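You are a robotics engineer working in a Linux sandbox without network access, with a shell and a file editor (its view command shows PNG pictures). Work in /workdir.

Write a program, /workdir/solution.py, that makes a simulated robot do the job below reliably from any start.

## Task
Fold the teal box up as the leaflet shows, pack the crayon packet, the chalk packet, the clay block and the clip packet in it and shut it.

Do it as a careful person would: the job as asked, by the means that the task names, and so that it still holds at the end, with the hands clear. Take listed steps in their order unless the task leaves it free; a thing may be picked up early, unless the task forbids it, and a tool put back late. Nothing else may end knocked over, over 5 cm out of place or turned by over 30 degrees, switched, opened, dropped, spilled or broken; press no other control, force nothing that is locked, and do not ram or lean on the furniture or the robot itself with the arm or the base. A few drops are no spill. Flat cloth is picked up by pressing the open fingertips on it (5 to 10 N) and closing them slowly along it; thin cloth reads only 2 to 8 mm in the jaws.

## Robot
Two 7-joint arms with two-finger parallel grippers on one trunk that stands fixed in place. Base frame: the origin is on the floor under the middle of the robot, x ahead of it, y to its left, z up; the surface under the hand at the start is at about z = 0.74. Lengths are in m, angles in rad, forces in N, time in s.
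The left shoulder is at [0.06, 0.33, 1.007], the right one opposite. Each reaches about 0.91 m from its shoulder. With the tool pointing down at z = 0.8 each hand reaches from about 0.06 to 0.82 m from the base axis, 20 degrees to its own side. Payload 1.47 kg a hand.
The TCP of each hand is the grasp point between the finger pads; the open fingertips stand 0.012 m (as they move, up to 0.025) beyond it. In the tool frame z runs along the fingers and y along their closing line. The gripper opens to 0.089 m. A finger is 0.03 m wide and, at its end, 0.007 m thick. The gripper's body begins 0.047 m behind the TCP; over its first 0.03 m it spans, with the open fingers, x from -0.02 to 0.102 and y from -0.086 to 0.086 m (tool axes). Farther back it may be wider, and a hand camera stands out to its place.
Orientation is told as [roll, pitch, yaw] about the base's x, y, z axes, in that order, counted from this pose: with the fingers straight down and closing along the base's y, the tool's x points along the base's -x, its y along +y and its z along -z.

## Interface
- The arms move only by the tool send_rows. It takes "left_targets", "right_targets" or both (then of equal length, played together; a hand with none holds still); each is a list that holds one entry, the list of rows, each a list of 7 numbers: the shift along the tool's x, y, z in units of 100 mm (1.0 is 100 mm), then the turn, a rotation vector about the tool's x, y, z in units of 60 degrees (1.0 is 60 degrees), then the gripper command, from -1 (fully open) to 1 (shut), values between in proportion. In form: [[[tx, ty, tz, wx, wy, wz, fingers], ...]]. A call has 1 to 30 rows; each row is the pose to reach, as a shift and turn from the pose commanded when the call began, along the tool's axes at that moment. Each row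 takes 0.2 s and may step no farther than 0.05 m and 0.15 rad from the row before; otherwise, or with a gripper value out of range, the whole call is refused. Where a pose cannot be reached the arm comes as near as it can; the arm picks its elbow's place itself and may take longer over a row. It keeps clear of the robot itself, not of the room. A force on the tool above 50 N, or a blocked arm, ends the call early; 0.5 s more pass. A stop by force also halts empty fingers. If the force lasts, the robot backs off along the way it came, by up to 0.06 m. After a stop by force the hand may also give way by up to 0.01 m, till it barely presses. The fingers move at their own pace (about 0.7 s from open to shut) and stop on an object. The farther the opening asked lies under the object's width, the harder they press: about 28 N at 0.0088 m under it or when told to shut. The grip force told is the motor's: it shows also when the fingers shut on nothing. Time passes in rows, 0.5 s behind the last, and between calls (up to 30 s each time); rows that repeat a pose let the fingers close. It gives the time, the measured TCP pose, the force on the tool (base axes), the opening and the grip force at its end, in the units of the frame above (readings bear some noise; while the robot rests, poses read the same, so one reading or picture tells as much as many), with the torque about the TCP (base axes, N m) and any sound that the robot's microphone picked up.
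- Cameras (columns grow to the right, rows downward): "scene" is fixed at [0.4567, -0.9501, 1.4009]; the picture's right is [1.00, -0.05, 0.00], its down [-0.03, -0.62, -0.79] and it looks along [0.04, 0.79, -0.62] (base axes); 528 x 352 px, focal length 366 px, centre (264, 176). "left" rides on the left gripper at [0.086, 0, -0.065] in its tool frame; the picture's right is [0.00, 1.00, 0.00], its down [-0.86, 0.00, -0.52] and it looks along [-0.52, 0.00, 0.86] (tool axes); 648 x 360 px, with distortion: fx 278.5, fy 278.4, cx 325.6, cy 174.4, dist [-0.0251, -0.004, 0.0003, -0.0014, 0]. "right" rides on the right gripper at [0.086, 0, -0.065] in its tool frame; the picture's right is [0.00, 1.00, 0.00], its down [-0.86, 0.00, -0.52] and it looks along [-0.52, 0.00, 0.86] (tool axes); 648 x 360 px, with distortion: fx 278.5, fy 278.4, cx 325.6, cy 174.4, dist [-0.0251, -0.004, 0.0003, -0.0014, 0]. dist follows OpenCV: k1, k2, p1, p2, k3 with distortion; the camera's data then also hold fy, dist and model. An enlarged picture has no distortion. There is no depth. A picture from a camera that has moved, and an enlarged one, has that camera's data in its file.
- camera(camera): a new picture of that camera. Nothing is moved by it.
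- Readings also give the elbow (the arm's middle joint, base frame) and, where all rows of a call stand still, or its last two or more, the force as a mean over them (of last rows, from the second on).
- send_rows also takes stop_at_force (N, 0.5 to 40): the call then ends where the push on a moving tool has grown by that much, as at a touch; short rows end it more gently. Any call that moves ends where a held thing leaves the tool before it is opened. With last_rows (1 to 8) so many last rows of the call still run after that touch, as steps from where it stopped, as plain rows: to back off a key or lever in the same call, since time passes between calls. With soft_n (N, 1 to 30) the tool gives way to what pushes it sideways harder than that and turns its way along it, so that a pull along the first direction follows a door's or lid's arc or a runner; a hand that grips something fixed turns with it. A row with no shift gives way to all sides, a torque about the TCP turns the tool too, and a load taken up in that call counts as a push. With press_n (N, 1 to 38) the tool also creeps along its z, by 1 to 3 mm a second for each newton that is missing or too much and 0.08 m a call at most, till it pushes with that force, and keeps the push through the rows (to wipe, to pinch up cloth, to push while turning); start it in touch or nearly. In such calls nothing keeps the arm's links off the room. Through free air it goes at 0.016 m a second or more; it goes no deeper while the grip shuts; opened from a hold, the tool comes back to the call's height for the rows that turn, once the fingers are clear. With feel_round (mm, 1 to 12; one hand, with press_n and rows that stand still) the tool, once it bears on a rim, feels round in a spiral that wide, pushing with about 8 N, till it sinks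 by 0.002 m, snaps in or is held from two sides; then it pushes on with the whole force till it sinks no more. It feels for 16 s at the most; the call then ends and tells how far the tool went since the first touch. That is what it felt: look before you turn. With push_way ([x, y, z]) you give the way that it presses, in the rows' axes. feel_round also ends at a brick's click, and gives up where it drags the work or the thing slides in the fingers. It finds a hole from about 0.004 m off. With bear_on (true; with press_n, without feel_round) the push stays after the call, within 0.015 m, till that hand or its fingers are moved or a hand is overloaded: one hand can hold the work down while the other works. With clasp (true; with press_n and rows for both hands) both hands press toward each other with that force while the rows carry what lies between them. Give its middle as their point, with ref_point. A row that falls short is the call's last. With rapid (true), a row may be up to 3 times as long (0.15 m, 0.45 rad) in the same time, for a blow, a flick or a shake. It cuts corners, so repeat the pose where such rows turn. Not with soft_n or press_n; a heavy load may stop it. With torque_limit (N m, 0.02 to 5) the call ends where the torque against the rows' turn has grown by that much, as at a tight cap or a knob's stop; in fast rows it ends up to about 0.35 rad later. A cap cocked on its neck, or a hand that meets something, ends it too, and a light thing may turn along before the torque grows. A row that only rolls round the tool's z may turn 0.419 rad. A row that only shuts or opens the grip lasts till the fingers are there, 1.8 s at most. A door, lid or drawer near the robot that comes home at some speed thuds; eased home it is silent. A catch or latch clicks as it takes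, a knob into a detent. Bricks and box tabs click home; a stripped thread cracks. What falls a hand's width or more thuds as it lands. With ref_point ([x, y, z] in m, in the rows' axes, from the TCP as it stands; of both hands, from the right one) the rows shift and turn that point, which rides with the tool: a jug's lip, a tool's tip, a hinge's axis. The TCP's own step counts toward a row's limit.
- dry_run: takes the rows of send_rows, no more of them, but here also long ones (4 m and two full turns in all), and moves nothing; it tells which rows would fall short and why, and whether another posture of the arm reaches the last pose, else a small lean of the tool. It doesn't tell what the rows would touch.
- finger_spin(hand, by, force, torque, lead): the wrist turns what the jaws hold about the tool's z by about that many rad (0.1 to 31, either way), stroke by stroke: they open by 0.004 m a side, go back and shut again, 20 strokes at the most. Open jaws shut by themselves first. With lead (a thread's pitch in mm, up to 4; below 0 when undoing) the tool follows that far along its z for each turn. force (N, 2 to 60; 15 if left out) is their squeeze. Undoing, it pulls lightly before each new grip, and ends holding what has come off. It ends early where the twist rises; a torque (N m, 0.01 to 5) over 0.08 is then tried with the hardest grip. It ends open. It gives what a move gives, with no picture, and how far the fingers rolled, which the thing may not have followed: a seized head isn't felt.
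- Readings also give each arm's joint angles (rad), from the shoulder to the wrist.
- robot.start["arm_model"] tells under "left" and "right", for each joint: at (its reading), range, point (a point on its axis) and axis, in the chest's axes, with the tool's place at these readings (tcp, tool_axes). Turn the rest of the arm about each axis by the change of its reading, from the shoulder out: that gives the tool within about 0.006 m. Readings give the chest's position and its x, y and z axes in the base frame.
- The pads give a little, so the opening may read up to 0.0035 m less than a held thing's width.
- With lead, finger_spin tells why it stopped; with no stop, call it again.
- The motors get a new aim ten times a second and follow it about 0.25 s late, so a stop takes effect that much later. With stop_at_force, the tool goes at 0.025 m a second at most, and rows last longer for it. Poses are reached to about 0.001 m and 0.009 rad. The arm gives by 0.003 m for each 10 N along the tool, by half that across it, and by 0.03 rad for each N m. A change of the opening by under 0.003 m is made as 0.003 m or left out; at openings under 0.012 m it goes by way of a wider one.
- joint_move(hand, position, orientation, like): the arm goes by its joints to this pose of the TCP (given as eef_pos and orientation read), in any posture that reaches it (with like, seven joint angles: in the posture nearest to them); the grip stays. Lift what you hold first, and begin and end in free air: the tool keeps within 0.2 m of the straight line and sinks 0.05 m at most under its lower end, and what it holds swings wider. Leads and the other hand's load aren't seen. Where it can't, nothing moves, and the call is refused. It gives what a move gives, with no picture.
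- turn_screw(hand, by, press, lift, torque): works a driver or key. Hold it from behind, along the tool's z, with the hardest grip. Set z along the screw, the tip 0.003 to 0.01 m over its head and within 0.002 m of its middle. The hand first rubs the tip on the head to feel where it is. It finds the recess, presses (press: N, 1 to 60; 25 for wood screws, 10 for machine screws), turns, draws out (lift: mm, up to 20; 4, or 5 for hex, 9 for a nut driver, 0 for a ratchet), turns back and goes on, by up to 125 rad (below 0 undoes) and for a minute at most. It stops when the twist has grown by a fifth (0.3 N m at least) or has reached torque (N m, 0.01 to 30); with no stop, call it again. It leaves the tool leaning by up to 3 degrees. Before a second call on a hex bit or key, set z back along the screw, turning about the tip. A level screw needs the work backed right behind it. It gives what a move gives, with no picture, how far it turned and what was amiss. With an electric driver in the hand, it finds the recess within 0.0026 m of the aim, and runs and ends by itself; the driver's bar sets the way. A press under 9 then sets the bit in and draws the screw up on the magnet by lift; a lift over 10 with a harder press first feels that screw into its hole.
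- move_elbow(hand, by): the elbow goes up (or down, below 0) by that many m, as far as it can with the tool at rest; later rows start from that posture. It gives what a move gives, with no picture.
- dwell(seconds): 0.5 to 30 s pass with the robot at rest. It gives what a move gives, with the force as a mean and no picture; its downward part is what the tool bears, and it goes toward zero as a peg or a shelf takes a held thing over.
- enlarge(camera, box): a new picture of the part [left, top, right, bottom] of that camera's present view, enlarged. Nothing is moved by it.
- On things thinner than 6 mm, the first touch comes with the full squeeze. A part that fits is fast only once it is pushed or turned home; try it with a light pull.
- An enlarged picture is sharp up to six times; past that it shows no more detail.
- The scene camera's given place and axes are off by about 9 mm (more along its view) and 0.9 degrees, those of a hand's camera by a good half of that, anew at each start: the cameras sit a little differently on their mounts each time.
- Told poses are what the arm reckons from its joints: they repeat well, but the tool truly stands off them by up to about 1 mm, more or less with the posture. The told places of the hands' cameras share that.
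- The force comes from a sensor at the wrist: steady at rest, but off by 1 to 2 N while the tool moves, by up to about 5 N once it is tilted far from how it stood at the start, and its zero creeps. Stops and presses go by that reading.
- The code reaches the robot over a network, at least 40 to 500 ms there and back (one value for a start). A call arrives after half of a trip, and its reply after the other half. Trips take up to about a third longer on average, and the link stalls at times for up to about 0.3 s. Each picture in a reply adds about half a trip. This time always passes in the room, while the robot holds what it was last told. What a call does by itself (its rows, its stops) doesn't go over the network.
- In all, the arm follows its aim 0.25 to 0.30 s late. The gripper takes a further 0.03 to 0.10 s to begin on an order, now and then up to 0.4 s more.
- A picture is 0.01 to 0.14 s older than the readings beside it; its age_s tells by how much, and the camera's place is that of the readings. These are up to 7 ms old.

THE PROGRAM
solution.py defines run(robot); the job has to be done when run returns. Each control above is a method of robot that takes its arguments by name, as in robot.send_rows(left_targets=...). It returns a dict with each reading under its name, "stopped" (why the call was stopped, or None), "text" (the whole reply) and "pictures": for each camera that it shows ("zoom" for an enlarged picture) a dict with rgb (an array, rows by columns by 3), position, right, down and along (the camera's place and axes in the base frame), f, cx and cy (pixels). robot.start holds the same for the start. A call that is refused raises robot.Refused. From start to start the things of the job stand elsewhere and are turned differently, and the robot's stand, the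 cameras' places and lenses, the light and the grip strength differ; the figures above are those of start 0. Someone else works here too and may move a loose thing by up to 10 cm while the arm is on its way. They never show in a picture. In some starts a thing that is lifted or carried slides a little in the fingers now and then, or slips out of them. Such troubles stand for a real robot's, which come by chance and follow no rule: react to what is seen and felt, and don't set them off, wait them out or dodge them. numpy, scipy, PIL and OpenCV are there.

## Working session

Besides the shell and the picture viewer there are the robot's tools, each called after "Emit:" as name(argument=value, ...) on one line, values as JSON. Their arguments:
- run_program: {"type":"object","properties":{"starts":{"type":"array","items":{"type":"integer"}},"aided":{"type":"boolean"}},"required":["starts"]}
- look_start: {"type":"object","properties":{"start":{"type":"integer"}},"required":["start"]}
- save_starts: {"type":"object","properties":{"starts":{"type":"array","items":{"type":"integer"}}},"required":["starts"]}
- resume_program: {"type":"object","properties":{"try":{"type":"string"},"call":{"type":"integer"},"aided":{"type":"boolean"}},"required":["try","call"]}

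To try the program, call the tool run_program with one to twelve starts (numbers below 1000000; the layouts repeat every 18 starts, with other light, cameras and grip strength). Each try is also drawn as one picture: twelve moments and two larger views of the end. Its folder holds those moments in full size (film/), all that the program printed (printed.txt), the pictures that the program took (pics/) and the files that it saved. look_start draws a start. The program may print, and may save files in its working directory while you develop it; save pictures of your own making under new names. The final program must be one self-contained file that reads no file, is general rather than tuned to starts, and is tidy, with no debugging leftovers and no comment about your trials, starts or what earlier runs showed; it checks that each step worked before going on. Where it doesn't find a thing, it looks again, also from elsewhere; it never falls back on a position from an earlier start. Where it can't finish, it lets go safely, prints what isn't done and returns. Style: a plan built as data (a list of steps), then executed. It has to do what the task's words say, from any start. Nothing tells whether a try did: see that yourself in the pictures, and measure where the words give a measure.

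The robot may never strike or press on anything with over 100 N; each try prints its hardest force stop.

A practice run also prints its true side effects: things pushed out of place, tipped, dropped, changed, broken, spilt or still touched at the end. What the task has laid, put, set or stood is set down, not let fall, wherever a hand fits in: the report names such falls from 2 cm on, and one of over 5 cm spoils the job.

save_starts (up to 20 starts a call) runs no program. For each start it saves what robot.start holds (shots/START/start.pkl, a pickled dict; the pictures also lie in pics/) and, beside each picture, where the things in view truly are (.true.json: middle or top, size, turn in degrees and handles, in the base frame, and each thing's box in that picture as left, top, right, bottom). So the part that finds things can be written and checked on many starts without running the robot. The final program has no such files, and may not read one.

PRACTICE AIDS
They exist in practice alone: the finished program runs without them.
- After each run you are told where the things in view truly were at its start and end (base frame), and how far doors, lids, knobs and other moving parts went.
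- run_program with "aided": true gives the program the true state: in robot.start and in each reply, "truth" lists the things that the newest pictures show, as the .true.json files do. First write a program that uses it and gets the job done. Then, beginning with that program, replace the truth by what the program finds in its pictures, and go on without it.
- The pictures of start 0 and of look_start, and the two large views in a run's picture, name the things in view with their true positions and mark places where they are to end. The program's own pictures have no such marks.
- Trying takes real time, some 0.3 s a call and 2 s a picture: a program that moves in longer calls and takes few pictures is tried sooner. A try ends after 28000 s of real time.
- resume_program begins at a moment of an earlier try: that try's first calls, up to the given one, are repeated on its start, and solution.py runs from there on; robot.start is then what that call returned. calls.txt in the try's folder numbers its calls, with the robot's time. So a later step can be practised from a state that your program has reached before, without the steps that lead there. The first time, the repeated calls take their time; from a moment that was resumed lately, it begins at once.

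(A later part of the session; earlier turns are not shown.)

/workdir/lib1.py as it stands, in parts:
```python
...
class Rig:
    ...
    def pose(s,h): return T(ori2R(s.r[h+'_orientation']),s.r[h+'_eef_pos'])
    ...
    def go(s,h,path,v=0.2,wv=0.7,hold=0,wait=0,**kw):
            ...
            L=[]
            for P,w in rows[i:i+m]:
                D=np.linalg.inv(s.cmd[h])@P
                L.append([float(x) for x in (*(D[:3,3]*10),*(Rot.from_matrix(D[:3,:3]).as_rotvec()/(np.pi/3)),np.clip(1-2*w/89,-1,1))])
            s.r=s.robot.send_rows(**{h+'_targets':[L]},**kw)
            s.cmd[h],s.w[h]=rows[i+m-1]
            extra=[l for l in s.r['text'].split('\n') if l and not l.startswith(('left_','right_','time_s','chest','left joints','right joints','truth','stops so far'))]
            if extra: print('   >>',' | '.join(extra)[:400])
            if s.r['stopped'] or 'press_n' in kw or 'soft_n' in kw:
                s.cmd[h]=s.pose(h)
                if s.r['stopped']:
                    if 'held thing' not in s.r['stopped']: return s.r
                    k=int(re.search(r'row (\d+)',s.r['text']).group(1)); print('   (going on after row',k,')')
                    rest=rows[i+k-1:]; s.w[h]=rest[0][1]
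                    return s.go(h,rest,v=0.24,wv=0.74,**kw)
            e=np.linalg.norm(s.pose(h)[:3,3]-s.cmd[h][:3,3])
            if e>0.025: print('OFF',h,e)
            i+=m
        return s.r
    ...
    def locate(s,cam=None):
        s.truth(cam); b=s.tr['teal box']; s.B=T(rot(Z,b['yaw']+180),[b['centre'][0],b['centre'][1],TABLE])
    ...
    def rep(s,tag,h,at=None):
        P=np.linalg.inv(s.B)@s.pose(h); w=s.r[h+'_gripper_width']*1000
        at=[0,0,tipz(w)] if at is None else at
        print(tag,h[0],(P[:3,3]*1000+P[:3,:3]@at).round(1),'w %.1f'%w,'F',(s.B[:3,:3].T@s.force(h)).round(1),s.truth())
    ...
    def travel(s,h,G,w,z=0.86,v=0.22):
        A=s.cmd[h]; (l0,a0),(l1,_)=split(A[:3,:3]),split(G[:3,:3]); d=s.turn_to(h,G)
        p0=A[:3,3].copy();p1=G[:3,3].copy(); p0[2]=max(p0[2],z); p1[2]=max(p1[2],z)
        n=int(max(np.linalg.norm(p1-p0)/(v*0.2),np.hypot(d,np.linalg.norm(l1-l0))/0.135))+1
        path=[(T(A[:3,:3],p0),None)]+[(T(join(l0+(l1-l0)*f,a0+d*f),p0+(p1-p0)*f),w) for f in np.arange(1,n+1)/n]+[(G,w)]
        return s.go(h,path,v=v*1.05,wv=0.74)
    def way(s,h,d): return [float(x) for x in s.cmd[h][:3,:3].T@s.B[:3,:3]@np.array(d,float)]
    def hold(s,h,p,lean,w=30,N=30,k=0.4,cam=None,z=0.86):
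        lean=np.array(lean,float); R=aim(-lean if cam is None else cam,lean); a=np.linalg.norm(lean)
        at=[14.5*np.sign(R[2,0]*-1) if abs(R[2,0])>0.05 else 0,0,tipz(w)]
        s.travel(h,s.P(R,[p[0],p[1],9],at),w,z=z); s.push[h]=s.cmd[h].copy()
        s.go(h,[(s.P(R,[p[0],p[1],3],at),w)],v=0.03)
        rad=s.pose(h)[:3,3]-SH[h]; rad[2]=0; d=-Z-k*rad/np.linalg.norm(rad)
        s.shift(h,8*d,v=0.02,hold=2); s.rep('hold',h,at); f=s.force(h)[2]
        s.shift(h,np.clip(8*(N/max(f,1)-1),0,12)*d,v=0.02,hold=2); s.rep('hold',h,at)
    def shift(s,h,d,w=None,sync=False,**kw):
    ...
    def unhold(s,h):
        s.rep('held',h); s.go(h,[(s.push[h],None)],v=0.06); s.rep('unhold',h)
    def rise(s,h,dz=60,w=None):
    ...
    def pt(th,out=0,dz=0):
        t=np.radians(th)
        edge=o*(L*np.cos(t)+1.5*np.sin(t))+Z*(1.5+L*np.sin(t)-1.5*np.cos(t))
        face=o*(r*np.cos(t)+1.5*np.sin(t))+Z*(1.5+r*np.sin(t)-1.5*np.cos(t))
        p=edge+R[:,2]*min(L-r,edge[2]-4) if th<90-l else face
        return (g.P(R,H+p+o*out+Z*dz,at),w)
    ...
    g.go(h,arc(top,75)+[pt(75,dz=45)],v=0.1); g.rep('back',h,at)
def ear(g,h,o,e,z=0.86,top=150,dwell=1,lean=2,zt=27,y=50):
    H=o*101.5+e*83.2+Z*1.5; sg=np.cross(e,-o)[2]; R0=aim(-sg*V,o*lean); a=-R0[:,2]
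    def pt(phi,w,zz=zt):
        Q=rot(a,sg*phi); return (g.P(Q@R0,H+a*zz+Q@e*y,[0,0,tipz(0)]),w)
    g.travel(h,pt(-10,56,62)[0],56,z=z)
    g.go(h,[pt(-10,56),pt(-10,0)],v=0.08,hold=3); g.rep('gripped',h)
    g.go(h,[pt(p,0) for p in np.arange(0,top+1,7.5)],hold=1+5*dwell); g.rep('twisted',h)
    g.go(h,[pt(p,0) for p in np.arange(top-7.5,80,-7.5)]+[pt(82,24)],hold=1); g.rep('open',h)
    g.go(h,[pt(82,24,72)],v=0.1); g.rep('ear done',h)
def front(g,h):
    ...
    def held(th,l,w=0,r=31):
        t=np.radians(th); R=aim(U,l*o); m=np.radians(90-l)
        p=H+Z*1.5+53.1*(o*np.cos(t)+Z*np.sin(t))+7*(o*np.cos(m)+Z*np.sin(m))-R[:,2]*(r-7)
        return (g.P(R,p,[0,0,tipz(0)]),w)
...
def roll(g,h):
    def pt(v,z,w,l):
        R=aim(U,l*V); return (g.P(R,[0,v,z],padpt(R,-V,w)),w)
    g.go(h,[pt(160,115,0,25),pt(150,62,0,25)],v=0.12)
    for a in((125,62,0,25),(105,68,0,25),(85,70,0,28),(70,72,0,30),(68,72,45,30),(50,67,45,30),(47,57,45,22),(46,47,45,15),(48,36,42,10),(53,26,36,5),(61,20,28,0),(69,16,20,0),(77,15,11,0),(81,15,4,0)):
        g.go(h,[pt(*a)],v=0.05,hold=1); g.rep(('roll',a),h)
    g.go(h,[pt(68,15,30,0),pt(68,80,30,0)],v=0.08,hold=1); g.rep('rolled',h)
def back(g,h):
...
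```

Emit:
run_program(starts=[9], aided=true)

```text
start 9: the program ran to its end; ended at 427 s after 182 calls; force stops 1, the hardest at 50 N; side effects: art box inner is still touched; picture: runs/033_start9/film.png
truly, at the start (base frame, m): teal box middle [0.515, -0.069, 0.741], turned 179.0 degrees; crayon packet middle [0.727, 0.292, 0.757], turned 118.0 degrees; teal box inside top [0.515, -0.071, 0.743], turned 179.0 degrees; chalk packet middle [0.686, 0.371, 0.759], turned 118.0 degrees; clay block middle [0.612, 0.231, 0.758], turned 118.0 degrees; clip packet middle [0.57, 0.311, 0.758], turned 118.0 degrees; teal box back wall middle [0.512, -0.182, 0.741], turned to -0.0 degrees (shut 90.0, open 0.0); teal box right side middle [0.387, -0.066, 0.741], turned to 0.0 degrees (shut 90.0, open 0.0); teal box right back ear middle [0.384, -0.178, 0.741], turned to 0.0 degrees (shut 90.0, open 0.0); teal box front wall middle [0.518, 0.044, 0.741], turned to -0.0 degrees (shut 90.0, open 0.0); teal box left side middle [0.643, -0.072, 0.741], turned to 0.0 degrees (shut 90.0, open 0.0); teal box left back ear middle [0.64, -0.185, 0.741], turned to 0.0 degrees (shut 90.0, open 0.0); teal box wall top middle [0.519, 0.074, 0.741], turned to -0.0 degrees (shut 90.0, open 0.0); order board middle [0.649, 0.301, 0.744], turned 118.0 degrees; teal box right front ear middle [0.39, 0.047, 0.741], turned to -0.0 degrees (shut 90.0, open 0.0); teal box lid middle [0.509, -0.29, 0.741], turned to 0.0 degrees (shut 90.0, open 0.0)
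truly, at the end (base frame, m): teal box middle [0.509, -0.088, 0.741], turned 178.0 degrees; crayon packet middle [0.727, 0.292, 0.757], turned 118.0 degrees; teal box inside top [0.509, -0.09, 0.743], turned 178.0 degrees; chalk packet middle [0.686, 0.371, 0.759], turned 118.0 degrees; clay block middle [0.612, 0.231, 0.758], turned 118.0 degrees; clip packet middle [0.57, 0.311, 0.758], turned 118.0 degrees; teal box inner wall middle [0.512, 0.021, 0.787], turned to 42.6 degrees (shut 90.0, open 0.0); teal box wall top middle [0.513, 0.044, 0.77], turned to 77.0 degrees (shut 90.0, open 0.0); teal box front wall middle [0.512, 0.022, 0.754], turned to 28.7 degrees (shut 90.0, open 0.0); teal box left front ear middle [0.586, -0.002, 0.77], turned to 79.1 degrees (shut 90.0, open 0.0); teal box right front ear middle [0.437, 0.002, 0.77], turned to 80.4 degrees (shut 90.0, open 0.0); teal box left side middle [0.612, -0.091, 0.768], turned to 86.1 degrees (shut 90.0, open 0.0); teal box right side middle [0.405, -0.086, 0.768], turned to 85.1 degrees (shut 90.0, open 0.0); teal box right back ear middle [0.432, -0.174, 0.77], turned to 80.6 degrees (shut 90.0, open 0.0); teal box left back ear middle [0.581, -0.178, 0.77], turned to 80.3 degrees (shut 90.0, open 0.0); teal box back wall middle [0.506, -0.197, 0.756], turned to 33.6 degrees (shut 90.0, open 0.0)
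truly, parts that move: teal box back wall turns from 90 (shut) to 0 (open) degrees: -0 at the start, -0.6 to 84.4 on the way, 33.6 at the end; teal box right side turns from 90 (shut) to 0 (open) degrees: 0 at the start, 0 to 152.9 on the way, 85.1 at the end; teal box right back ear turns from 90 (shut) to 0 (open) degrees: 0 at the start, -52.2 to 150.7 on the way, 80.6 at the end; teal box front wall turns from 90 (shut) to 0 (open) degrees: -0 at the start, -0.1 to 91.2 on the way, 28.7 at the end; teal box left side turns from 90 (shut) to 0 (open) degrees: 0 at the start, 0 to 146.6 on the way, 86.1 at the end; teal box left back ear turns from 90 (shut) to 0 (open) degrees: 0 at the start, -27.9 to 150.2 on the way, 80.3 at the end; teal box wall top turns from 90 (shut) to 0 (open) degrees: -0 at the start, -0 to 98.4 on the way, 77 at the end; teal box right front ear turns from 90 (shut) to 0 (open) degrees: -0 at the start, -52.3 to 149.8 on the way, 80.4 at the end
 34
('shut', 45) r [  0.1 -10.1 145.6] w 49.7 F [-0.   0.3  0.6] t=404.9 ([0.509, -0.088, 0.741], 178.0, 0) iw 43, wt 77, fw 29, lfe 79, rfe 80, ls 86, rs 85, rbe 81, lbe 80, bw 34
('shut', 55) r [ -0.6   4.8 128.4] w 49.7 F [0.2 0.  0.5] t=406.1 ([0.509, -0.088, 0.741], 178.0, 0) iw 43, wt 77, fw 29, lfe 79, rfe 80, rs 85, ls 86, rbe 81, lbe 80, bw 34
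('shut', 62) r [ -0.   13.5 115.1] w 49.7 F [ 0.2 -0.1  0.5] t=407.3 ([0.509, -0.088, 0.741], 178.0, 0) iw 43, wt 77, fw 29, lfe 79, rfe 80, rs 85, ls 86, rbe 81, lbe 80, bw 34
('shut', 68) r [ -0.   19.1 102.8] w 49.7 F [0.2 0.  0.7] t=408.5 ([0.509, -0.088, 0.741], 178.0, 0) iw 43, wt 77, fw 29, lfe 79, rfe 80, rs 85, ls 86, rbe 81, lbe 80, bw 34
('shut', 73) r [-0.3 23.7 92. ] w 49.7 F [0.2 0.2 0.4] t=409.5 ([0.509, -0.088, 0.741], 178.0, 0) iw 43, wt 77, fw 29, lfe 79, rfe 80, rs 85, ls 86, rbe 81, lbe 80, bw 34
('shut', 78) r [-0.4 26.4 81.3] w 49.7 F [ 0.3 -0.2  0.5] t=410.5 ([0.509, -0.088, 0.741], 178.0, 0) iw 43, wt 77, fw 29, lfe 79, rfe 80, rs 85, ls 86, rbe 81, lbe 80, bw 34
('shut', 84) r [-0.7 28.4 68.4] w 49.7 F [ 0.1 -0.2  0.7] t=411.7 ([0.509, -0.088, 0.741], 178.0, 0) iw 43, wt 77, fw 29, lfe 79, rfe 80, rs 85, ls 86, rbe 81, lbe 80, bw 34
('shut', 90) r [-0.1 29.7 54.4] w 49.7 F [0.1 0.1 0.5] t=412.9 ([0.509, -0.088, 0.741], 178.0, 0) iw 43, wt 77, fw 29, lfe 79, rfe 80, rs 85, ls 86, rbe 81, lbe 80, bw 34
('shut', 92) r [ 0.  29.9 49.9] w 49.7 F [0.1 0.  0.5] t=413.9 ([0.509, -0.088, 0.741], 178.0, 0) iw 43, wt 77, fw 29, lfe 79, rfe 80, rs 85, ls 86, rbe 81, lbe 80, bw 34
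dwelt r [ 0.1 29.9 50.1] w 49.7 F [0.2 0.  0.5] t=419.5 ([0.509, -0.088, 0.741], 178.0, 0) iw 43, wt 77, fw 29, lfe 79, rfe 80, rs 85, ls 86, rbe 81, lbe 80, bw 34
up r [-0.1 29.8 55.3] w 49.7 F [ 0.1 -0.1  0.4] t=420.7 ([0.509, -0.088, 0.741], 178.0, 0) iw 43, wt 77, fw 29, lfe 79, rfe 80, rs 85, ls 86, rbe 81, lbe 80, bw 34
up r [ 0.  29.5 65.3] w 49.7 F [ 0.3 -0.1  0.8] t=422.1 ([0.509, -0.088, 0.741], 178.0, 0) iw 43, wt 77, fw 29, lfe 79, rfe 80, rs 85, ls 86, rbe 81, lbe 80, bw 34
up r [-0.2 29.5 95.1] w 49.7 F [0.3 0.1 0.3] t=423.9 ([0.509, -0.088, 0.741], 178.0, 0) iw 43, wt 77, fw 29, lfe 79, rfe 80, rs 85, ls 86, rbe 81, lbe 80, bw 34
up r [  0.4  29.1 154.7] w 49.7 F [0.1 0.1 0.1] t=426.6 ([0.509, -0.088, 0.741], 178.0, 0) iw 43, wt 77, fw 29, lfe 79, rfe 80, ls 86, rs 85, rbe 81, lbe 80, bw 34
t=426.6 ([0.509, -0.088, 0.741], 178.0, 0) iw 43, wt 77, fw 29, lfe 79, rfe 80, ls 86, rs 85, rbe 81, lbe 80, bw 34
```

```bash
cd /workdir; cat > sh.sh <<'E'
#!/bin/bash
# usage: sh.sh run from to [drop-regex]
sed -E "s/\(\[0\.([0-9]+), (-?)0\.([0-9]+), 0\.7([0-9]+)\], (-?[0-9]+)\.0, 0\)/(\1,\2\3,\5)/; s/ +/ /g; s/(, | )(${4:-zzz}) -?[0-9]+//g" runs/$1*/printed.txt | sed -n "$2,$3p" | cut -c1-200
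E
chmod +x sh.sh; ./sh.sh 033 1 48 'lbe|rbe' | grep -E "over|dwelt|back|prised|done"; ./sh.sh 033 49 135 'lbe|rbe'
```

```text
prised r [-138.4 49.5 34.1] w 45.8 F [-10.4 -0.4 2.7] t=29.1 (517,-07,179) rs 39
over r [-68.1 -20.3 24. ] w 31.5 F [-10. -4.6 18.1] t=34.8 (517,-07,179) rs 146, rfe -22
dwelt r [-66. -19.9 20. ] w 30.4 F [-5.2 -2.2 10.6] t=44.4 (517,-07,179) rs 153, rfe -52
back r [-113.1 -20. 83. ] w 29.7 F [0.1 0.3 0.4] t=48.2 (517,-07,179) rs 90, rfe -27
prised r [138.7 47.8 38.5] w 45.1 F [7.4 0. 1.9] t=68.5 (515,-07,179) ls 43, rs 90, rfe -27
over r [ 73.1 -19.4 25.9] w 31.5 F [ 5.9 -0.4 11.7] t=74.3 (515,-07,179) ls 142, rs 90, rfe -27, lfe -14
dwelt r [ 70.8 -19.4 23.5] w 31.1 F [ 4.9 -0.2 10.2] t=83.9 (515,-07,179) ls 147, rs 90, rfe -27, lfe -28
back r [113.7 -19.3 83.6] w 30.4 F [-0. 0.2 0.3] t=87.7 (515,-07,179) rs 90, ls 87, rfe -27, lfe -13
ear done r [ 53.7 -89.4 74.8] w 24.1 F [0.1 0.2 0. ] t=117.0 (515,-069,179) wt 1, lfe -13, ls 87, rfe -27, rs 90
ear done r [-54.8 -89.3 74.9] w 24.1 F [0.3 0.4 0.1] t=134.0 (515,-069,179) wt 1, lfe -12, rs 88, rfe -27, ls 87
ear done l [-55.6 90.5 74.2] w 24.1 F [-0.2 0.1 -0.5] t=167.3 (515,-07,179) rfe 80, rs 88, wt 1, ls 87
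ear done l [53.9 89.8 75. ] w 24.1 F [-0.2 0.4 -0.5] t=184.4 (515,-069,179) lfe 81, wt 1, ls 87, rfe 80
 (going on after row 2 )
unhold r [ -0.8 -105.4 13.7] w 58.8 F [0.2 0.2 0.1] t=188.8 (514,-07,179), wt 1, rs 88, ls 87, lfe 81
hold r [ -1. -55.1 3.3] w 30.4 F [-1.2 1.6 16.8] t=193.5 (514,-07,179), rs 88, ls 87, wt 1, lfe 81, rfe 80
hold r [ -1. -55. 3.] w 31.1 F [-2.1 1.9 27.7] t=194.9 (514,-07,179), rs 88, ls 87, wt 1, lfe 81, rfe 80
at edge l [ 1. 196.8 0.9] w 36.7 F [-0.3 5. 3.2] t=198.1 (514,-07,179) wt 1, rs 88, ls 87, rfe 80, lfe 81
up l [ -0. 162.1 51.4] w 36.0 F [ 0.4 -0.1 -0.4] t=203.1 (515,-073,179) wt 12, rfe 80, lfe 81, rs 88, ls 87
let go l [ -0.2 204.7 26.7] w 36.0 F [-0.1 0.6 0.2] t=204.7 (515,-073,179) wt 12, rs 88, ls 87, rfe 80, lfe 81
curled l [ 0.7 151.7 41.1] w 36.4 F [0.1 4.2 0.3] t=207.7 (515,-073,179) iw 14, wt 44, fw 13, rfe 80, lfe 81, rs 88, ls 87
gripped l [ 0.7 146.6 31.3] w 2.8 F [ 2.1 -1.7 0.3] t=210.1 (515,-073,179) iw 15, wt 49, fw 10, rfe 80, lfe 81, rs 88, ls 87
lifted l [ -0.1 137.3 55.8] w 2.8 F [ 1.6 -2.9 -4.7] t=212.4 ([0.515, -0.072, 0.744], 179.0, 1) iw 9, wt 37, fw 31, bw 2, rfe 81, lfe 81, rs 87, ls 87
lifted l [ 0.1 116.1 77.5] w 2.8 F [ 0.7 0.4 -6. ] t=215.1 ([0.515, -0.072, 0.746], 179.0, 3) iw 2, wt 23, bw 3, fw 57, rfe 84, lfe 84, rs 85, ls 84
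lifted l [ 0.2 88.9 84.4] w 3.2 F [-1. 4.3 -5.6] t=216.9 ([0.515, -0.072, 0.745], 179.0, 3) iw -5, wt 9, bw 3, fw 85, rfe 89, lfe 89, rs 84, ls 83
back l [ 0. 119.8 73.7] w 30.1 F [0.4 1. 0. ] t=219.2 (515,-072,179) iw 4, wt 26, fw 50, rfe 82, lfe 81, rs 84, ls 83
off l [ -0.2 120.6 117.2] w 30.1 F [-0.1 0.4 -0.1] t=221.2 (515,-072,179) iw 3, wt 24, rs 84, ls 83, fw 40, rfe 80, lfe 81
('roll', (125, 62, 0, 25)) l [ -0.4 125.9 61.1] w 0.0 F [0.2 2.1 1.1] t=224.6 (515,-072,179) iw 5, wt 49, fw 48, rfe 81, lfe 81, rs 84, ls 83
('roll', (105, 68, 0, 25)) l [ -0.3 106.3 67.3] w 0.0 F [1.1 2.3 1.1] t=226.0 (515,-072,179) iw 5, wt 48, fw 64, rfe 85, lfe 84, rs 83, ls 81
('roll', (85, 70, 0, 28)) l [-0.5 85.9 69.6] w 0.0 F [-0.4 2.5 0.6] t=227.2 (515,-072,179) iw 5, wt 48, fw 80, rfe 88, lfe 88, rs 83, ls 81
('roll', (70, 72, 0, 30)) l [-0.6 71.1 71.6] w 0.0 F [-0.9 2.3 1.9] t=228.4 (515,-072,179) iw 5, wt 48, fw 88, rfe 92, lfe 93, rs 83, ls 82
('roll', (68, 72, 45, 30)) l [-0.2 88.3 61.1] w 45.1 F [0.5 0.8 3.4] t=229.8 (515,-072,179) wt 58, iw 6, fw 83, rfe 88, lfe 88, rs 83, ls 82
('roll', (50, 67, 45, 30)) l [-0.2 71.3 55.8] w 45.5 F [0.7 2.4 3.2] t=231.0 (515,-072,179) wt 62, iw 9, fw 91, rfe 100, lfe 99, rs 84, ls 84
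('roll', (47, 57, 45, 22)) l [ 0.1 68. 50.2] w 45.8 F [-0. 1.8 5.2] t=232.0 (515,-072,179) wt 72, iw 14, fw 91, rfe 98, lfe 98, rs 86, ls 86
('roll', (46, 47, 45, 15)) l [-0.1 67.2 42.4] w 45.1 F [-0.2 0.7 4.7] t=233.5 (515,-072,179) wt 89, iw 14, fw 91, rfe 94, lfe 94, rs 89, ls 89
('roll', (48, 36, 42, 10)) l [ 0.1 67.6 36.5] w 43.7 F [-1. 0.4 7.7] t=234.6 (515,-072,179) wt 98, iw 18, fw 91, rfe 93, lfe 93, rs 90, ls 90
 >> stopped in row 2 (left hand): the held thing left the tool; the commanded pose is now the measured one
 (going on after row 2 )
('roll', (53, 26, 36, 5)) l [ 0.6 70.3 25.5] w 36.4 F [ 0.5 -0.5 3.7] t=236.8 (515,-072,179) wt 98, iw 37, fw 90, rfe 91, lfe 91, rs 90, ls 90
('roll', (61, 20, 28, 0)) l [ 0.5 74.5 21.9] w 27.6 F [-0.5 -0.6 4.5] t=237.8 (515,-072,179) wt 98, iw 51, fw 90, lfe 90, rfe 90, rs 90, ls 90
('roll', (69, 16, 20, 0)) l [ 0.7 77. 20.3] w 22.4 F [-3.2 0.3 10.3] t=239.3 (515,-072,179) wt 98, iw 60, fw 90, lfe 90, rfe 90, rs 91, ls 90
('roll', (77, 15, 11, 0)) l [ 0.7 78. 20.3] w 21.3 F [-0.9 -4.2 10.3] t=240.3 (515,-072,179) wt 96, iw 64, fw 89, lfe 90, rfe 90, rs 90, ls 90
('roll', (81, 15, 4, 0)) l [ 0.7 78.2 20.3] w 21.3 F [-1.4 -4.1 9.3] t=241.3 (515,-072,179) wt 96, iw 64, fw 89, lfe 90, rfe 90, rs 90, ls 90
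rolled l [ 0.5 84.5 78.5] w 30.1 F [ 0.2 0.6 -0.4] t=244.4 (515,-066,179) iw 34, wt 56, fw 51, lfe 85, rfe 88, rs 90, ls 87
held r [ -1.2 -42. 9.6] w 28.7 F [-0.2 0.6 5.5] t=244.4 (515,-066,179) iw 34, wt 56, fw 51, lfe 85, rfe 88, rs 90, ls 87
unhold r [ 3.4 -39.6 28.3] w 28.7 F [-0.4 0.2 0.5] t=245.4 (515,-066,179) iw 34, wt 56, fw 51, lfe 85, rfe 88, ls 87, rs 90
hold l [ 51.6 -193.6 3.2] w 30.4 F [ 0.4 -0.9 10.4] t=254.6 (515,-066,179), ls 87, rs 90, lfe 85
hold l [ 50.1 -192.8 3.1] w 28.3 F [ 1. -3.1 21.9] t=256.9 (515,-066,179), ls 87, rs 90, lfe 85
at edge r [-133.1 -215.2 11.8] w 43.7 F [0.3 0.2 0.3] t=260.3 (515,-066,179), ls 87, rs 90, lfe 85
prised r [ -42.1 -214.3 41.8] w 43.7 F [0.1 0. 0.2] t=264.5 (515,-066,179), ls 87, rs 90, lfe 85
let go r [ -68.9 -214.7 32.9] w 43.7 F [0.3 0. 0.5] t=265.7 (515,-066,179), ls 87, rs 90, lfe 85
over r [ -71.1 -261.5 15.5] w 29.7 F [0.4 0.2 0.5] t=270.5 (515,-066,179), ls 87, rs 90, lfe 85
dwelt r [ -71.2 -261.5 15.5] w 29.7 F [0.4 0.2 0.4] t=276.1 (515,-066,179), ls 87, rs 90, lfe 85
back r [-106.8 -261.8 74.3] w 29.7 F [0.1 0.4 0.4] t=278.9 (515,-066,179), ls 87, rs 90, lfe 85
held l [ 49.7 -205.8 9.3] w 28.0 F [ 0. -1.7 22.5] t=280.8 (515,-066,179), ls 87, rs 90, lfe 85
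 >> stopped in row 3 (left hand): the held thing left the tool; the commanded pose is now the measured one
 (going on after row 3 )
unhold l [ 50.7 -207.6 16.1] w 30.1 F [ 0.4 1.1 -0.4] t=284.0 (515,-066,179), ls 87, rs 90, lfe 85
hold l [ -45.1 -194.8 3.3] w 30.1 F [ 2. -1. 6.9] t=288.0 (515,-066,179), rs 90, ls 87, rfe 88
hold l [ -45.5 -194.7 3. ] w 30.8 F [ 1.6 -2.2 19.8] t=289.8 (515,-066,179), rs 90, ls 87, rfe 88
at edge r [ 142.5 -215.4 1. ] w 44.8 F [6.7 0.9 0.7] t=296.0 (515,-066,179), rs 90, ls 87
prised r [ 123.5 -216.6 32.1] w 45.1 F [ 8.1 -0.2 2.2] t=300.2 (511,-066,179) llw 42, rs 90, ls 87
let go r [ 144. -215.6 18.7] w 43.7 F [ 0.4 -0.1 0.3] t=302.2 (511,-066,179) llw 16, rs 90, ls 87
over r [ 72.5 -261.4 17.6] w 30.4 F [1.4 0.1 5.2] t=306.4 (511,-066,179) llw 148, rs 90, ls 87, rfe 88
dwelt r [ 72.1 -261.9 16.9] w 30.1 F [1.1 0.2 4.8] t=312.0 (511,-066,179) llw 150, rs 90, ls 87, rfe 88
back r [ 105.7 -261.1 73.7] w 30.1 F [0.4 0.1 0.2] t=314.8 (511,-066,179) llw 88, rs 90, ls 87, rfe 88
held l [ -46.1 -207.4 9.6] w 31.1 F [-2.7 1. 21.9] t=318.2 (511,-066,179), llw 88, rs 90, ls 87, rfe 88
 >> stopped in row 3 (left hand): the held thing left the tool; the commanded pose is now the measured one
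 (going on after row 3 )
unhold l [ -41.3 -208.4 14.4] w 30.1 F [ 0.4 0.8 -0.4] t=320.3 (511,-066,179), llw 88, rs 90, ls 87
hold l [ 0.2 -185.4 4. ] w 0.0 F [ 0.9 -0.9 9.3] t=326.3 (512,-066,179) llw 88, rs 90, ls 87, rfe 88
hold l [ 0. -185.5 3.6] w 0.0 F [ 1.2 -1.1 21.3] t=328.1 (512,-066,179) llw 88, rs 90, ls 87, rfe 88
at edge r [ -0.1 -347.4 0.9] w 45.1 F [ 1.1 -5.5 0.8] t=331.5 (512,-066,179) llw 88, rs 90, ls 87, rfe 88
prised r [ 0.2 -331.8 31.3] w 45.8 F [-1.1 -9.5 3.9] t=335.7 (512,-063,179) lf 43, llw 88, rs 90, ls 87, rfe 88
let go r [ 0.4 -350.5 20.2] w 44.1 F [0.1 0. 0.3] t=336.9 (512,-063,179) lf 17, llw 88, rs 90, ls 87, rfe 88
over r [ 1.4 -273.4 9. ] w 19.6 F [-0.5 -1.2 4. ] t=340.9 (512,-063,179) lf 171, llw 88, rs 90, ls 87, rfe 88
dwelt r [ 1.3 -273.5 9.1] w 19.6 F [ 0. -1. 3.7] t=349.5 (512,-063,179) lf 171, llw 88, rs 90, ls 87, rfe 87
back r [ -0.1 -311.7 75.4] w 19.6 F [ 0.1 -0.3 0.5] t=352.7 (512,-064,179) lf 100, llw 88, rs 90, ls 87, rfe 87
held l [ -0.5 -186.2 3.6] w 0.0 F [ 0. 3.3 22.8] t=352.7 (512,-064,179) lf 100, llw 88, rs 90, ls 87, rfe 87
unhold l [ -1.1 -188.3 9. ] w 0.0 F [ 0.2 1.1 -0.3] t=353.9 (511,-063,179) lf 100, llw 88, rs 90, ls 87, rfe 87
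hold l [-0.5 29.8 3.1] w 40.9 F [ 1. 0.4 11.4] t=360.1 (511,-063,179) lf 100, fw 51, iw 34, rfe 87, wt 56, lfe 85, rs 90, ls 87
hold l [-1.2 29.6 2.4] w 42.0 F [ 0.1 1.9 28.4] t=362.4 (511,-063,179) fw 51, lf 100, iw 34, rfe 87, wt 56, lfe 85, rs 90, ls 87
gripped r [ -0.4 -301.8 19.5] w 3.2 F [-0.6 -2.5 2. ] t=367.5 (511,-063,179) lf 95, fw 51, iw 34, rfe 87, wt 56, lfe 85, rs 90, ls 87, llw 88
lifted r [ -0.4 -270.5 126.5] w 3.2 F [-0.4 0.3 -1.4] t=370.1 (511,-063,179) lf 67, fw 51, iw 34, rfe 86, wt 56, lfe 85, rs 89, l 12, ls 87
lifted r [ -0.4 -187.7 203.8] w 3.2 F [ 0.3 0.3 -2.3] t=372.7 (511,-063,179) lf 53, fw 51, iw 34, rfe 84, wt 56, lfe 82, rs 85, ls 84, l 9, bw 53
lifted r [ 0.3 -76.5 230.7] w 3.2 F [-0.4 -1.1 -4.4] t=375.3 (511,-063,179) lf 38, fw 51, iw 34, rfe 83, wt 56, lfe 82, rs 85, ls 83, bw 84, l 7
dwelt r [ 0.3 -76.5 230.7] w 3.2 F [ 0.3 -0.9 -3.9] t=378.9 (511,-063,179) lf 38, fw 51, iw 34, rfe 83, wt 56, lfe 82, rs 85, ls 83, bw 84, l 7
back r [ -0.2 -207.4 186.6] w 49.7 F [0.2 0.1 0.4] t=381.9 (512,-063,179) fw 51, iw 34, rfe 83, lf 77, wt 56, lfe 82, rs 85, ls 83
off r [ -0.1 -176.8 222.5] w 49.7 F [0.1 0. 0.3] t=383.1 (512,-063,179) fw 51, iw 34, rfe 83, wt 56, lfe 82, rs 85, ls 83, bw 33
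held l [-1.2 16. 7.5] w 42.0 F [-0. 1.9 28.3] t=383.1 (512,-063,179) fw 51, iw 34, rfe 83, wt 56, lfe 82, rs 85, ls 83, bw 33
 >> stopped in row 3 (left hand): the held thing left the tool; the commanded pose is now the measured one
 (going on after row 3 )
unhold l [ 0.2 16.3 14.1] w 39.9 F [ 0.3 0.9 -0.9] t=385.1 (511,-063,179) iw 34, fw 51, wt 56, rfe 83, lfe 82, rs 85, ls 83, bw 33
 >> stopped in row 16 (left hand): the force on the tool passed its limit at 50 N (the readings are from after the stop); the commanded pose is now the measured one
behind r [ 0.2 -273.7 130.1] w 49.7 F [-0.3 -0.7 1.1] t=395.5 (509,-088,178) iw 43, wt 77, lf 97, fw 28, lfe 78, rfe 80, l -1, llw 88, ls 86
('shut', (-215, 140, 20)) r [ -0.1 -229.4 135.1] w 49.7 F [ 0.1 -1.7 1.9] t=396.7 (509,-087,178) iw 43, lf 128, wt 77, fw 28, lfe 79, rfe 80, llw 88, ls 86
('shut', (-170, 165, 20)) r [ 0. -183.2 160.2] w 49.7 F [-0. 0.3 0.3] t=398.1 (509,-088,178) iw 43, wt 77, fw 29, lf 86, lfe 79, rfe 81, llw 88, ls 86
('shut', (-120, 180, 20)) r [ 0.2 -133.8 175.7] w 49.7 F [ 0.2 -0.2 0.3] t=399.5 (509,-088,178) iw 43, wt 77, fw 29, lfe 79, rfe 80, lf 86, llw 88, ls 86, rs 85
('shut', (-80, 185, 15)) r [ -0. -94.1 181.5] w 49.7 F [ 0.3 -0.1 0.5] t=400.7 (509,-088,178) iw 43, wt 77, fw 29, lfe 79, rfe 80, ls 86, lf 86, rs 85, llw 88
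('shut', 15) r [ 0.1 -68.4 178.5] w 49.7 F [-0. 0.1 0.3] t=402.1 (509,-088,178) iw 43, wt 77, fw 29, lfe 79, rfe 80, ls 86, rs 85
```

View /workdir/runs/033_start9/film.png

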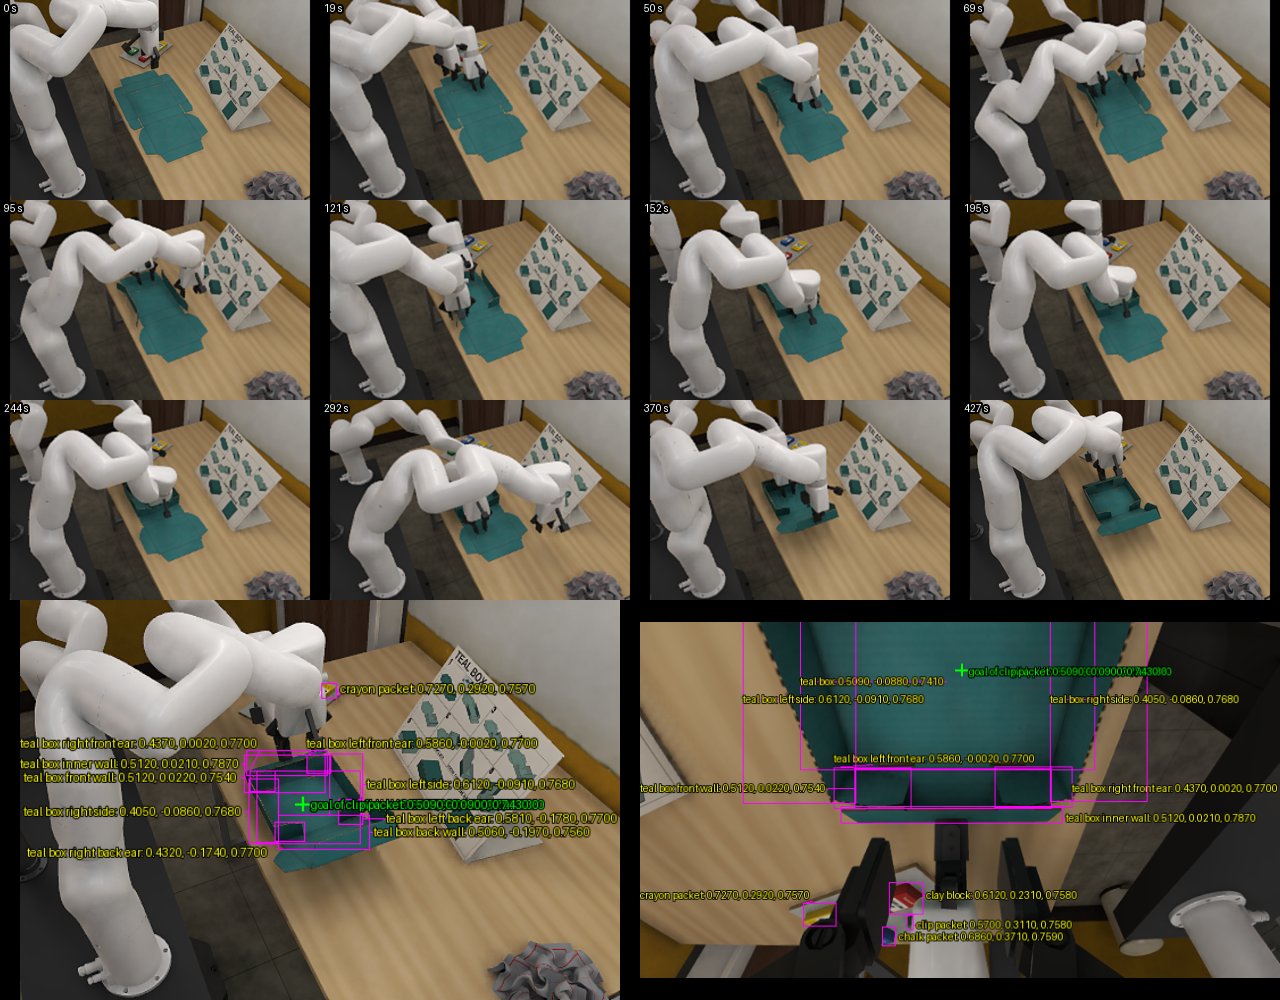

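```bash
cd /workdir; python3 - <<'E'
s=open('lib1.py').read()
i=s.index("            if s.r['stopped'] or 'press_n'");j=s.index("            e=np.linalg.norm(s.pose(h)")
s=s[:i]+'''            if 'press_n' in kw or 'soft_n' in kw: s.cmd[h]=s.pose(h)
            if s.r['stopped']:
                why,text=s.r['stopped'],s.r['text']; o='left' if h=='right' else 'right'; was=s.cmd[o]
                s.cmd={k:s.pose(k) for k in s.cmd}
                if 'held thing' not in why: return s.r
                if o in s.push: s.go(o,[(was,None)],v=0.03)
                k=int(re.search(r'row (\\d+)',text).group(1)); rest=rows[i+k-1:]; s.w[h]=rest[0][1]
                return s.go(h,rest,v=0.24,wv=0.74,**kw)
'''+s[j:]
s=s.replace("""        return s.go(h,path,v=v*1.05,wv=0.74)""","""        s.go(h,path,v=v*1.05,wv=0.74)
        e=np.linalg.norm(s.pose(h)[:3,3]-G[:3,3])
        if e>0.003: print('travel off',e); s.cmd[h]=s.pose(h); s.go(h,[(G,w)],v=0.05)""")
s=s.replace("s.go(h,[(s.push[h],None)],v=0.06)","s.go(h,[(s.push.pop(h),None)],v=0.06)")
s=s.replace("np.clip(8*(N/max(f,1)-1),0,12)","np.clip((N-f)/max(f/7,1.1),0,19)")
s=s.replace("top=150,dwell=1,lean=2,zt=27,y=50","top=155,dwell=5,lean=2,zt=29,y=52").replace("np.arange(0,top+1,7.5)","np.linspace(0,top,21)").replace("np.arange(top-7.5,80,-7.5)]+[pt(82,24)]","np.linspace(top,90,10)[1:]]+[pt(90,24)]").replace("pt(82,24,72)","pt(90,24,72)")
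s=s.replace("-R[:,2]*(r-7)","-R[:,2]*(r-7-2.5*min(1,th/30))")
s=s.replace("(53,26,36,5),(61,20,28,0),(69,16,20,0),(77,15,11,0),(81,15,4,0))","(53,27,37,5),(60,22,29,0),(66,22,23,2),(71,23,18,6),(76,24,13,8),(80,22,8,4),(82,19,3,0))")
s=s.replace("g.go(h,[pt(68,15,30,0),pt(68,80,30,0)],v=0.08,hold=1)","g.go(h,[pt(68,19,30,0)],v=0.08,hold=1); g.rep('open',h); g.go(h,[pt(68,80,30,0)],v=0.08,hold=1)")
open('lib1.py','w').write(s)
E
grep -n "221.2" runs/033*/calls.txt
cat > main.py <<'E'
def run(robot):
    g=Rig(robot); g.locate('left'); g.w['left']=30; g.w['right']=30
    h='right'; g.push[h]=g.cmd[h].copy(); g.push[h][2,3]+=0.006; g.cmd[h][2,3]-=0.013; g.cmd[h][:2,3]-=0.0052*np.array([0.91,0.41])
    g.locate(); roll(g,'left')
    g.unhold('right')
E
cat lib1.py body.py main.py > solution.py
```

```text
83:83 221.2 s send_rows
```

Emit:
resume_program(try="033_start9", call=83, aided=true)

```text
start 9: the program ran to its end; ended at 253 s after 25 calls; force stops 0; side effects: none; picture: runs/034_start9/film.png
truly, at the start (base frame, m): teal box middle [0.515, -0.069, 0.741], turned 179.0 degrees; crayon packet middle [0.727, 0.292, 0.757], turned 118.0 degrees; teal box inside top [0.515, -0.071, 0.743], turned 179.0 degrees; chalk packet middle [0.686, 0.371, 0.759], turned 118.0 degrees; clay block middle [0.612, 0.231, 0.758], turned 118.0 degrees; clip packet middle [0.57, 0.311, 0.758], turned 118.0 degrees; teal box back wall middle [0.512, -0.182, 0.741], turned to -0.0 degrees (shut 90.0, open 0.0); teal box right side middle [0.387, -0.066, 0.741], turned to 0.0 degrees (shut 90.0, open 0.0); teal box right back ear middle [0.384, -0.178, 0.741], turned to 0.0 degrees (shut 90.0, open 0.0); teal box front wall middle [0.518, 0.044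, 0.741], turned to -0.0 degrees (shut 90.0, open 0.0); teal box left side middle [0.643, -0.072, 0.741], turned to 0.0 degrees (shut 90.0, open 0.0); teal box left back ear middle [0.64, -0.185, 0.741], turned to 0.0 degrees (shut 90.0, open 0.0); teal box wall top middle [0.519, 0.074, 0.741], turned to -0.0 degrees (shut 90.0, open 0.0); order board middle [0.649, 0.301, 0.744], turned 118.0 degrees; teal box right front ear middle [0.39, 0.047, 0.741], turned to -0.0 degrees (shut 90.0, open 0.0); teal box lid middle [0.509, -0.29, 0.741], turned to 0.0 degrees (shut 90.0, open 0.0)
truly, at the end (base frame, m): teal box middle [0.515, -0.072, 0.741], turned 179.0 degrees; crayon packet middle [0.727, 0.292, 0.757], turned 118.0 degrees; teal box inside top [0.515, -0.073, 0.743], turned 179.0 degrees; chalk packet middle [0.686, 0.371, 0.759], turned 118.0 degrees; clay block middle [0.612, 0.231, 0.758], turned 118.0 degrees; clip packet middle [0.57, 0.311, 0.758], turned 118.0 degrees; teal box inner wall middle [0.517, 0.024, 0.803], turned to 41.5 degrees (shut 90.0, open 0.0); teal box wall top middle [0.517, 0.047, 0.786], turned to 55.5 degrees (shut 90.0, open 0.0); teal box back wall middle [0.514, -0.185, 0.742], turned to 0.2 degrees (shut 90.0, open 0.0); teal box right back ear middle [0.441, -0.158, 0.768], turned to 80.7 degrees (shut 90.0, open 0.0); teal box front wall middle [0.517, 0.032, 0.762], turned to 51.2 degrees (shut 90.0, open 0.0); teal box left back ear middle [0.588, -0.161, 0.769], turned to 80.4 degrees (shut 90.0, open 0.0); teal box left front ear middle [0.59, 0.013, 0.77], turned to 84.9 degrees (shut 90.0, open 0.0); teal box right front ear middle [0.444, 0.014, 0.768], turned to 87.2 degrees (shut 90.0, open 0.0); teal box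 right side middle [0.414, -0.07, 0.768], turned to 89.9 degrees (shut 90.0, open 0.0); teal box left side middle [0.618, -0.073, 0.768], turned to 87.0 degrees (shut 90.0, open 0.0)
truly, parts that move: teal box back wall turns from 90 (shut) to 0 (open) degrees: -0 at the start, -0.6 to 2.9 on the way, 0.2 at the end; teal box right side turns from 90 (shut) to 0 (open) degrees: 0 at the start, 0 to 152.9 on the way, 89.9 at the end; teal box right back ear turns from 90 (shut) to 0 (open) degrees: 0 at the start, -52.2 to 150.7 on the way, 80.7 at the end; teal box front wall turns from 90 (shut) to 0 (open) degrees: -0 at the start, -0.1 to 91.3 on the way, 51.2 at the end; teal box left side turns from 90 (shut) to 0 (open) degrees: 0 at the start, 0 to 146.6 on the way, 87 at the end; teal box left back ear turns from 90 (shut) to 0 (open) degrees: 0 at the start, -27.9 to 150.2 on the way, 80.4 at the end; teal box wall top turns from 90 (shut) to 0 (open) degrees: -0 at the start, -0 to 97.9 on the way, 55.5 at the end; teal box right front ear turns from 90 (shut) to 0 (open) degrees: -0 at the start, -52.3 to 149.8 on the way, 87.2 at the end
 lbe 80, rs 84, ls 84
('roll', (46, 47, 45, 15)) l [ 0.3 65.9 46.4] w 46.9 F [-1.8  3.  10.4] t=233.7 ([0.515, -0.072, 0.741], 179.0, 0) wt 70, iw 26, fw 91, rbe 81, rfe 97, lfe 98, lbe 80, rs 86, ls 86
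   >> stopped in row 2 (left hand): the held thing left the tool; the commanded pose is now the measured one
('roll', (48, 36, 42, 10)) l [ 0.4 67.6 33.6] w 41.6 F [0.3 0.5 3.8] t=237.7 ([0.515, -0.072, 0.741], 179.0, 0) wt 88, iw 35, fw 90, rfe 93, lfe 93, rbe 81, lbe 80, rs 89, ls 89
('roll', (53, 27, 37, 5)) l [ 0.1 69.9 25.8] w 36.7 F [ 0.1 -0.3  2.8] t=238.7 ([0.515, -0.072, 0.741], 179.0, 0) wt 96, iw 38, fw 90, rfe 90, lfe 92, rbe 81, lbe 80, rs 90, ls 90
('roll', (60, 22, 29, 0)) l [ 0.1 72.5 23.3] w 30.1 F [-0.6 -0.5  4.4] t=239.7 ([0.515, -0.072, 0.741], 179.0, 0) wt 98, iw 48, fw 90, rfe 90, lfe 90, rbe 81, lbe 80, rs 90, ls 90
   >> stopped in row 2 (left hand): the held thing left the tool; the commanded pose is now the measured one
('roll', (66, 22, 23, 2)) l [-0.  76.1 21.3] w 24.1 F [ 1.  -1.6 -1.7] t=243.8 ([0.515, -0.072, 0.741], 179.0, 0) wt 97, iw 59, fw 89, rfe 90, lfe 90, rbe 81, lbe 80, rs 90, ls 90
('roll', (71, 23, 18, 6)) l [-0.2 77.8 22.2] w 20.3 F [ 1.5 -3.3 -2.2] t=245.3 ([0.515, -0.072, 0.741], 179.0, 0) wt 96, iw 64, fw 89, rfe 90, lfe 90, rbe 81, lbe 80, rs 90, ls 90
('roll', (76, 24, 13, 8)) l [-0.3 79.  22.6] w 18.9 F [ 2.3 -6.6 -5.3] t=246.3 ([0.515, -0.072, 0.741], 179.0, 0) wt 88, fw 89, iw 75, rfe 90, lfe 90, rbe 81, lbe 80, rs 90, ls 90
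('roll', (80, 22, 8, 4)) l [-0.3 79.4 23.3] w 18.9 F [ 0.6 -5.4  0.3] t=247.3 ([0.515, -0.072, 0.741], 179.0, 0) wt 88, iw 75, fw 89, rfe 90, lfe 90, rbe 81, lbe 80, rs 90, ls 90
('roll', (82, 19, 3, 0)) l [-0.1 79.4 23.7] w 18.5 F [-2.3 -1.9  8.1] t=248.3 ([0.515, -0.072, 0.741], 179.0, 0) wt 88, iw 76, fw 89, rfe 90, lfe 90, rbe 81, lbe 80, rs 90, ls 90
open l [ 0.  81.7 20. ] w 30.4 F [-0.4 -1.6  1.6] t=250.4 ([0.515, -0.072, 0.741], 179.0, 0) wt 90, fw 89, iw 69, rfe 90, lfe 90, rbe 81, lbe 80, rs 90, ls 90
rolled l [ 0.3 83.3 80.3] w 30.1 F [-0.2  0.8 -0.4] t=252.0 ([0.515, -0.072, 0.741], 179.0, 0) iw 42, wt 56, rbe 81, fw 51, lbe 80, rfe 87, lfe 85, rs 90, ls 87
held r [ -1.2 -42.2   9.1] w 30.8 F [-3.8 -0.8 30.2] t=252.0 ([0.515, -0.072, 0.741], 179.0, 0) iw 42, wt 56, rbe 81, fw 51, lbe 80, rfe 87, lfe 85, rs 90, ls 87
unhold r [ -1.7 -41.3  13. ] w 28.7 F [0.1 0.1 0.4] t=253.1 ([0.515, -0.072, 0.741], 179.0, 0) iw 42, wt 56, rbe 81, fw 51, lbe 80, lfe 85, rfe 87, rs 90, ls 87
```

```bash
cd /workdir; ./sh.sh 034 1 40 'lbe|rbe'
```

```text
('roll', (125, 62, 0, 25)) l [ -0.5 124.6 62.6] w 0.0 F [0.4 2. 1.7] t=224.7 (515,-072,179) iw 7, wt 56, fw 43, rfe 80, lfe 81, rs 84, ls 83
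('roll', (105, 68, 0, 25)) l [ -0.3 104.1 68.7] w 0.0 F [0.3 2. 1.8] t=226.1 (515,-072,179) iw 6, wt 54, fw 62, rfe 84, lfe 83, rs 83, ls 82
('roll', (85, 70, 0, 28)) l [ 0.1 84.7 70.3] w 0.0 F [0.9 3. 0.6] t=227.3 (515,-072,179) iw 6, wt 52, fw 78, rfe 87, lfe 87, rs 83, ls 81
('roll', (70, 72, 0, 30)) l [-0.3 70.1 71.9] w 0.0 F [0.5 2.3 1.4] t=228.5 (515,-072,179) iw 6, wt 51, fw 87, rfe 90, lfe 92, rs 83, ls 81
('roll', (68, 72, 45, 30)) l [-0.1 86.1 61.6] w 45.1 F [-0. 0.3 3.3] t=229.9 (515,-072,179) wt 57, iw 7, fw 84, rfe 89, lfe 88, rs 83, ls 81
('roll', (50, 67, 45, 30)) l [-0.1 68.9 56.6] w 45.5 F [0.9 2.3 3. ] t=231.1 (515,-072,179) wt 60, iw 10, fw 91, rfe 101, lfe 99, rs 84, ls 83
('roll', (47, 57, 45, 22)) l [ 0.4 66.2 52.2] w 45.8 F [-0.9 2.9 8.1] t=232.7 (515,-072,179) wt 62, iw 21, fw 91, rfe 100, lfe 99, rs 84, ls 84
('roll', (46, 47, 45, 15)) l [ 0.3 65.9 46.4] w 46.9 F [-1.8 3. 10.4] t=233.7 (515,-072,179) wt 70, iw 26, fw 91, rfe 97, lfe 98, rs 86, ls 86
 >> stopped in row 2 (left hand): the held thing left the tool; the commanded pose is now the measured one
('roll', (48, 36, 42, 10)) l [ 0.4 67.6 33.6] w 41.6 F [0.3 0.5 3.8] t=237.7 (515,-072,179) wt 88, iw 35, fw 90, rfe 93, lfe 93, rs 89, ls 89
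('roll', (53, 27, 37, 5)) l [ 0.1 69.9 25.8] w 36.7 F [ 0.1 -0.3 2.8] t=238.7 (515,-072,179) wt 96, iw 38, fw 90, rfe 90, lfe 92, rs 90, ls 90
('roll', (60, 22, 29, 0)) l [ 0.1 72.5 23.3] w 30.1 F [-0.6 -0.5 4.4] t=239.7 (515,-072,179) wt 98, iw 48, fw 90, rfe 90, lfe 90, rs 90, ls 90
 >> stopped in row 2 (left hand): the held thing left the tool; the commanded pose is now the measured one
('roll', (66, 22, 23, 2)) l [-0. 76.1 21.3] w 24.1 F [ 1. -1.6 -1.7] t=243.8 (515,-072,179) wt 97, iw 59, fw 89, rfe 90, lfe 90, rs 90, ls 90
('roll', (71, 23, 18, 6)) l [-0.2 77.8 22.2] w 20.3 F [ 1.5 -3.3 -2.2] t=245.3 (515,-072,179) wt 96, iw 64, fw 89, rfe 90, lfe 90, rs 90, ls 90
('roll', (76, 24, 13, 8)) l [-0.3 79. 22.6] w 18.9 F [ 2.3 -6.6 -5.3] t=246.3 (515,-072,179) wt 88, fw 89, iw 75, rfe 90, lfe 90, rs 90, ls 90
('roll', (80, 22, 8, 4)) l [-0.3 79.4 23.3] w 18.9 F [ 0.6 -5.4 0.3] t=247.3 (515,-072,179) wt 88, iw 75, fw 89, rfe 90, lfe 90, rs 90, ls 90
('roll', (82, 19, 3, 0)) l [-0.1 79.4 23.7] w 18.5 F [-2.3 -1.9 8.1] t=248.3 (515,-072,179) wt 88, iw 76, fw 89, rfe 90, lfe 90, rs 90, ls 90
open l [ 0. 81.7 20. ] w 30.4 F [-0.4 -1.6 1.6] t=250.4 (515,-072,179) wt 90, fw 89, iw 69, rfe 90, lfe 90, rs 90, ls 90
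rolled l [ 0.3 83.3 80.3] w 30.1 F [-0.2 0.8 -0.4] t=252.0 (515,-072,179) iw 42, wt 56, fw 51, rfe 87, lfe 85, rs 90, ls 87
held r [ -1.2 -42.2 9.1] w 30.8 F [-3.8 -0.8 30.2] t=252.0 (515,-072,179) iw 42, wt 56, fw 51, rfe 87, lfe 85, rs 90, ls 87
unhold r [ -1.7 -41.3 13. ] w 28.7 F [0.1 0.1 0.4] t=253.1 (515,-072,179) iw 42, wt 56, fw 51, lfe 85, rfe 87, rs 90, ls 87
```

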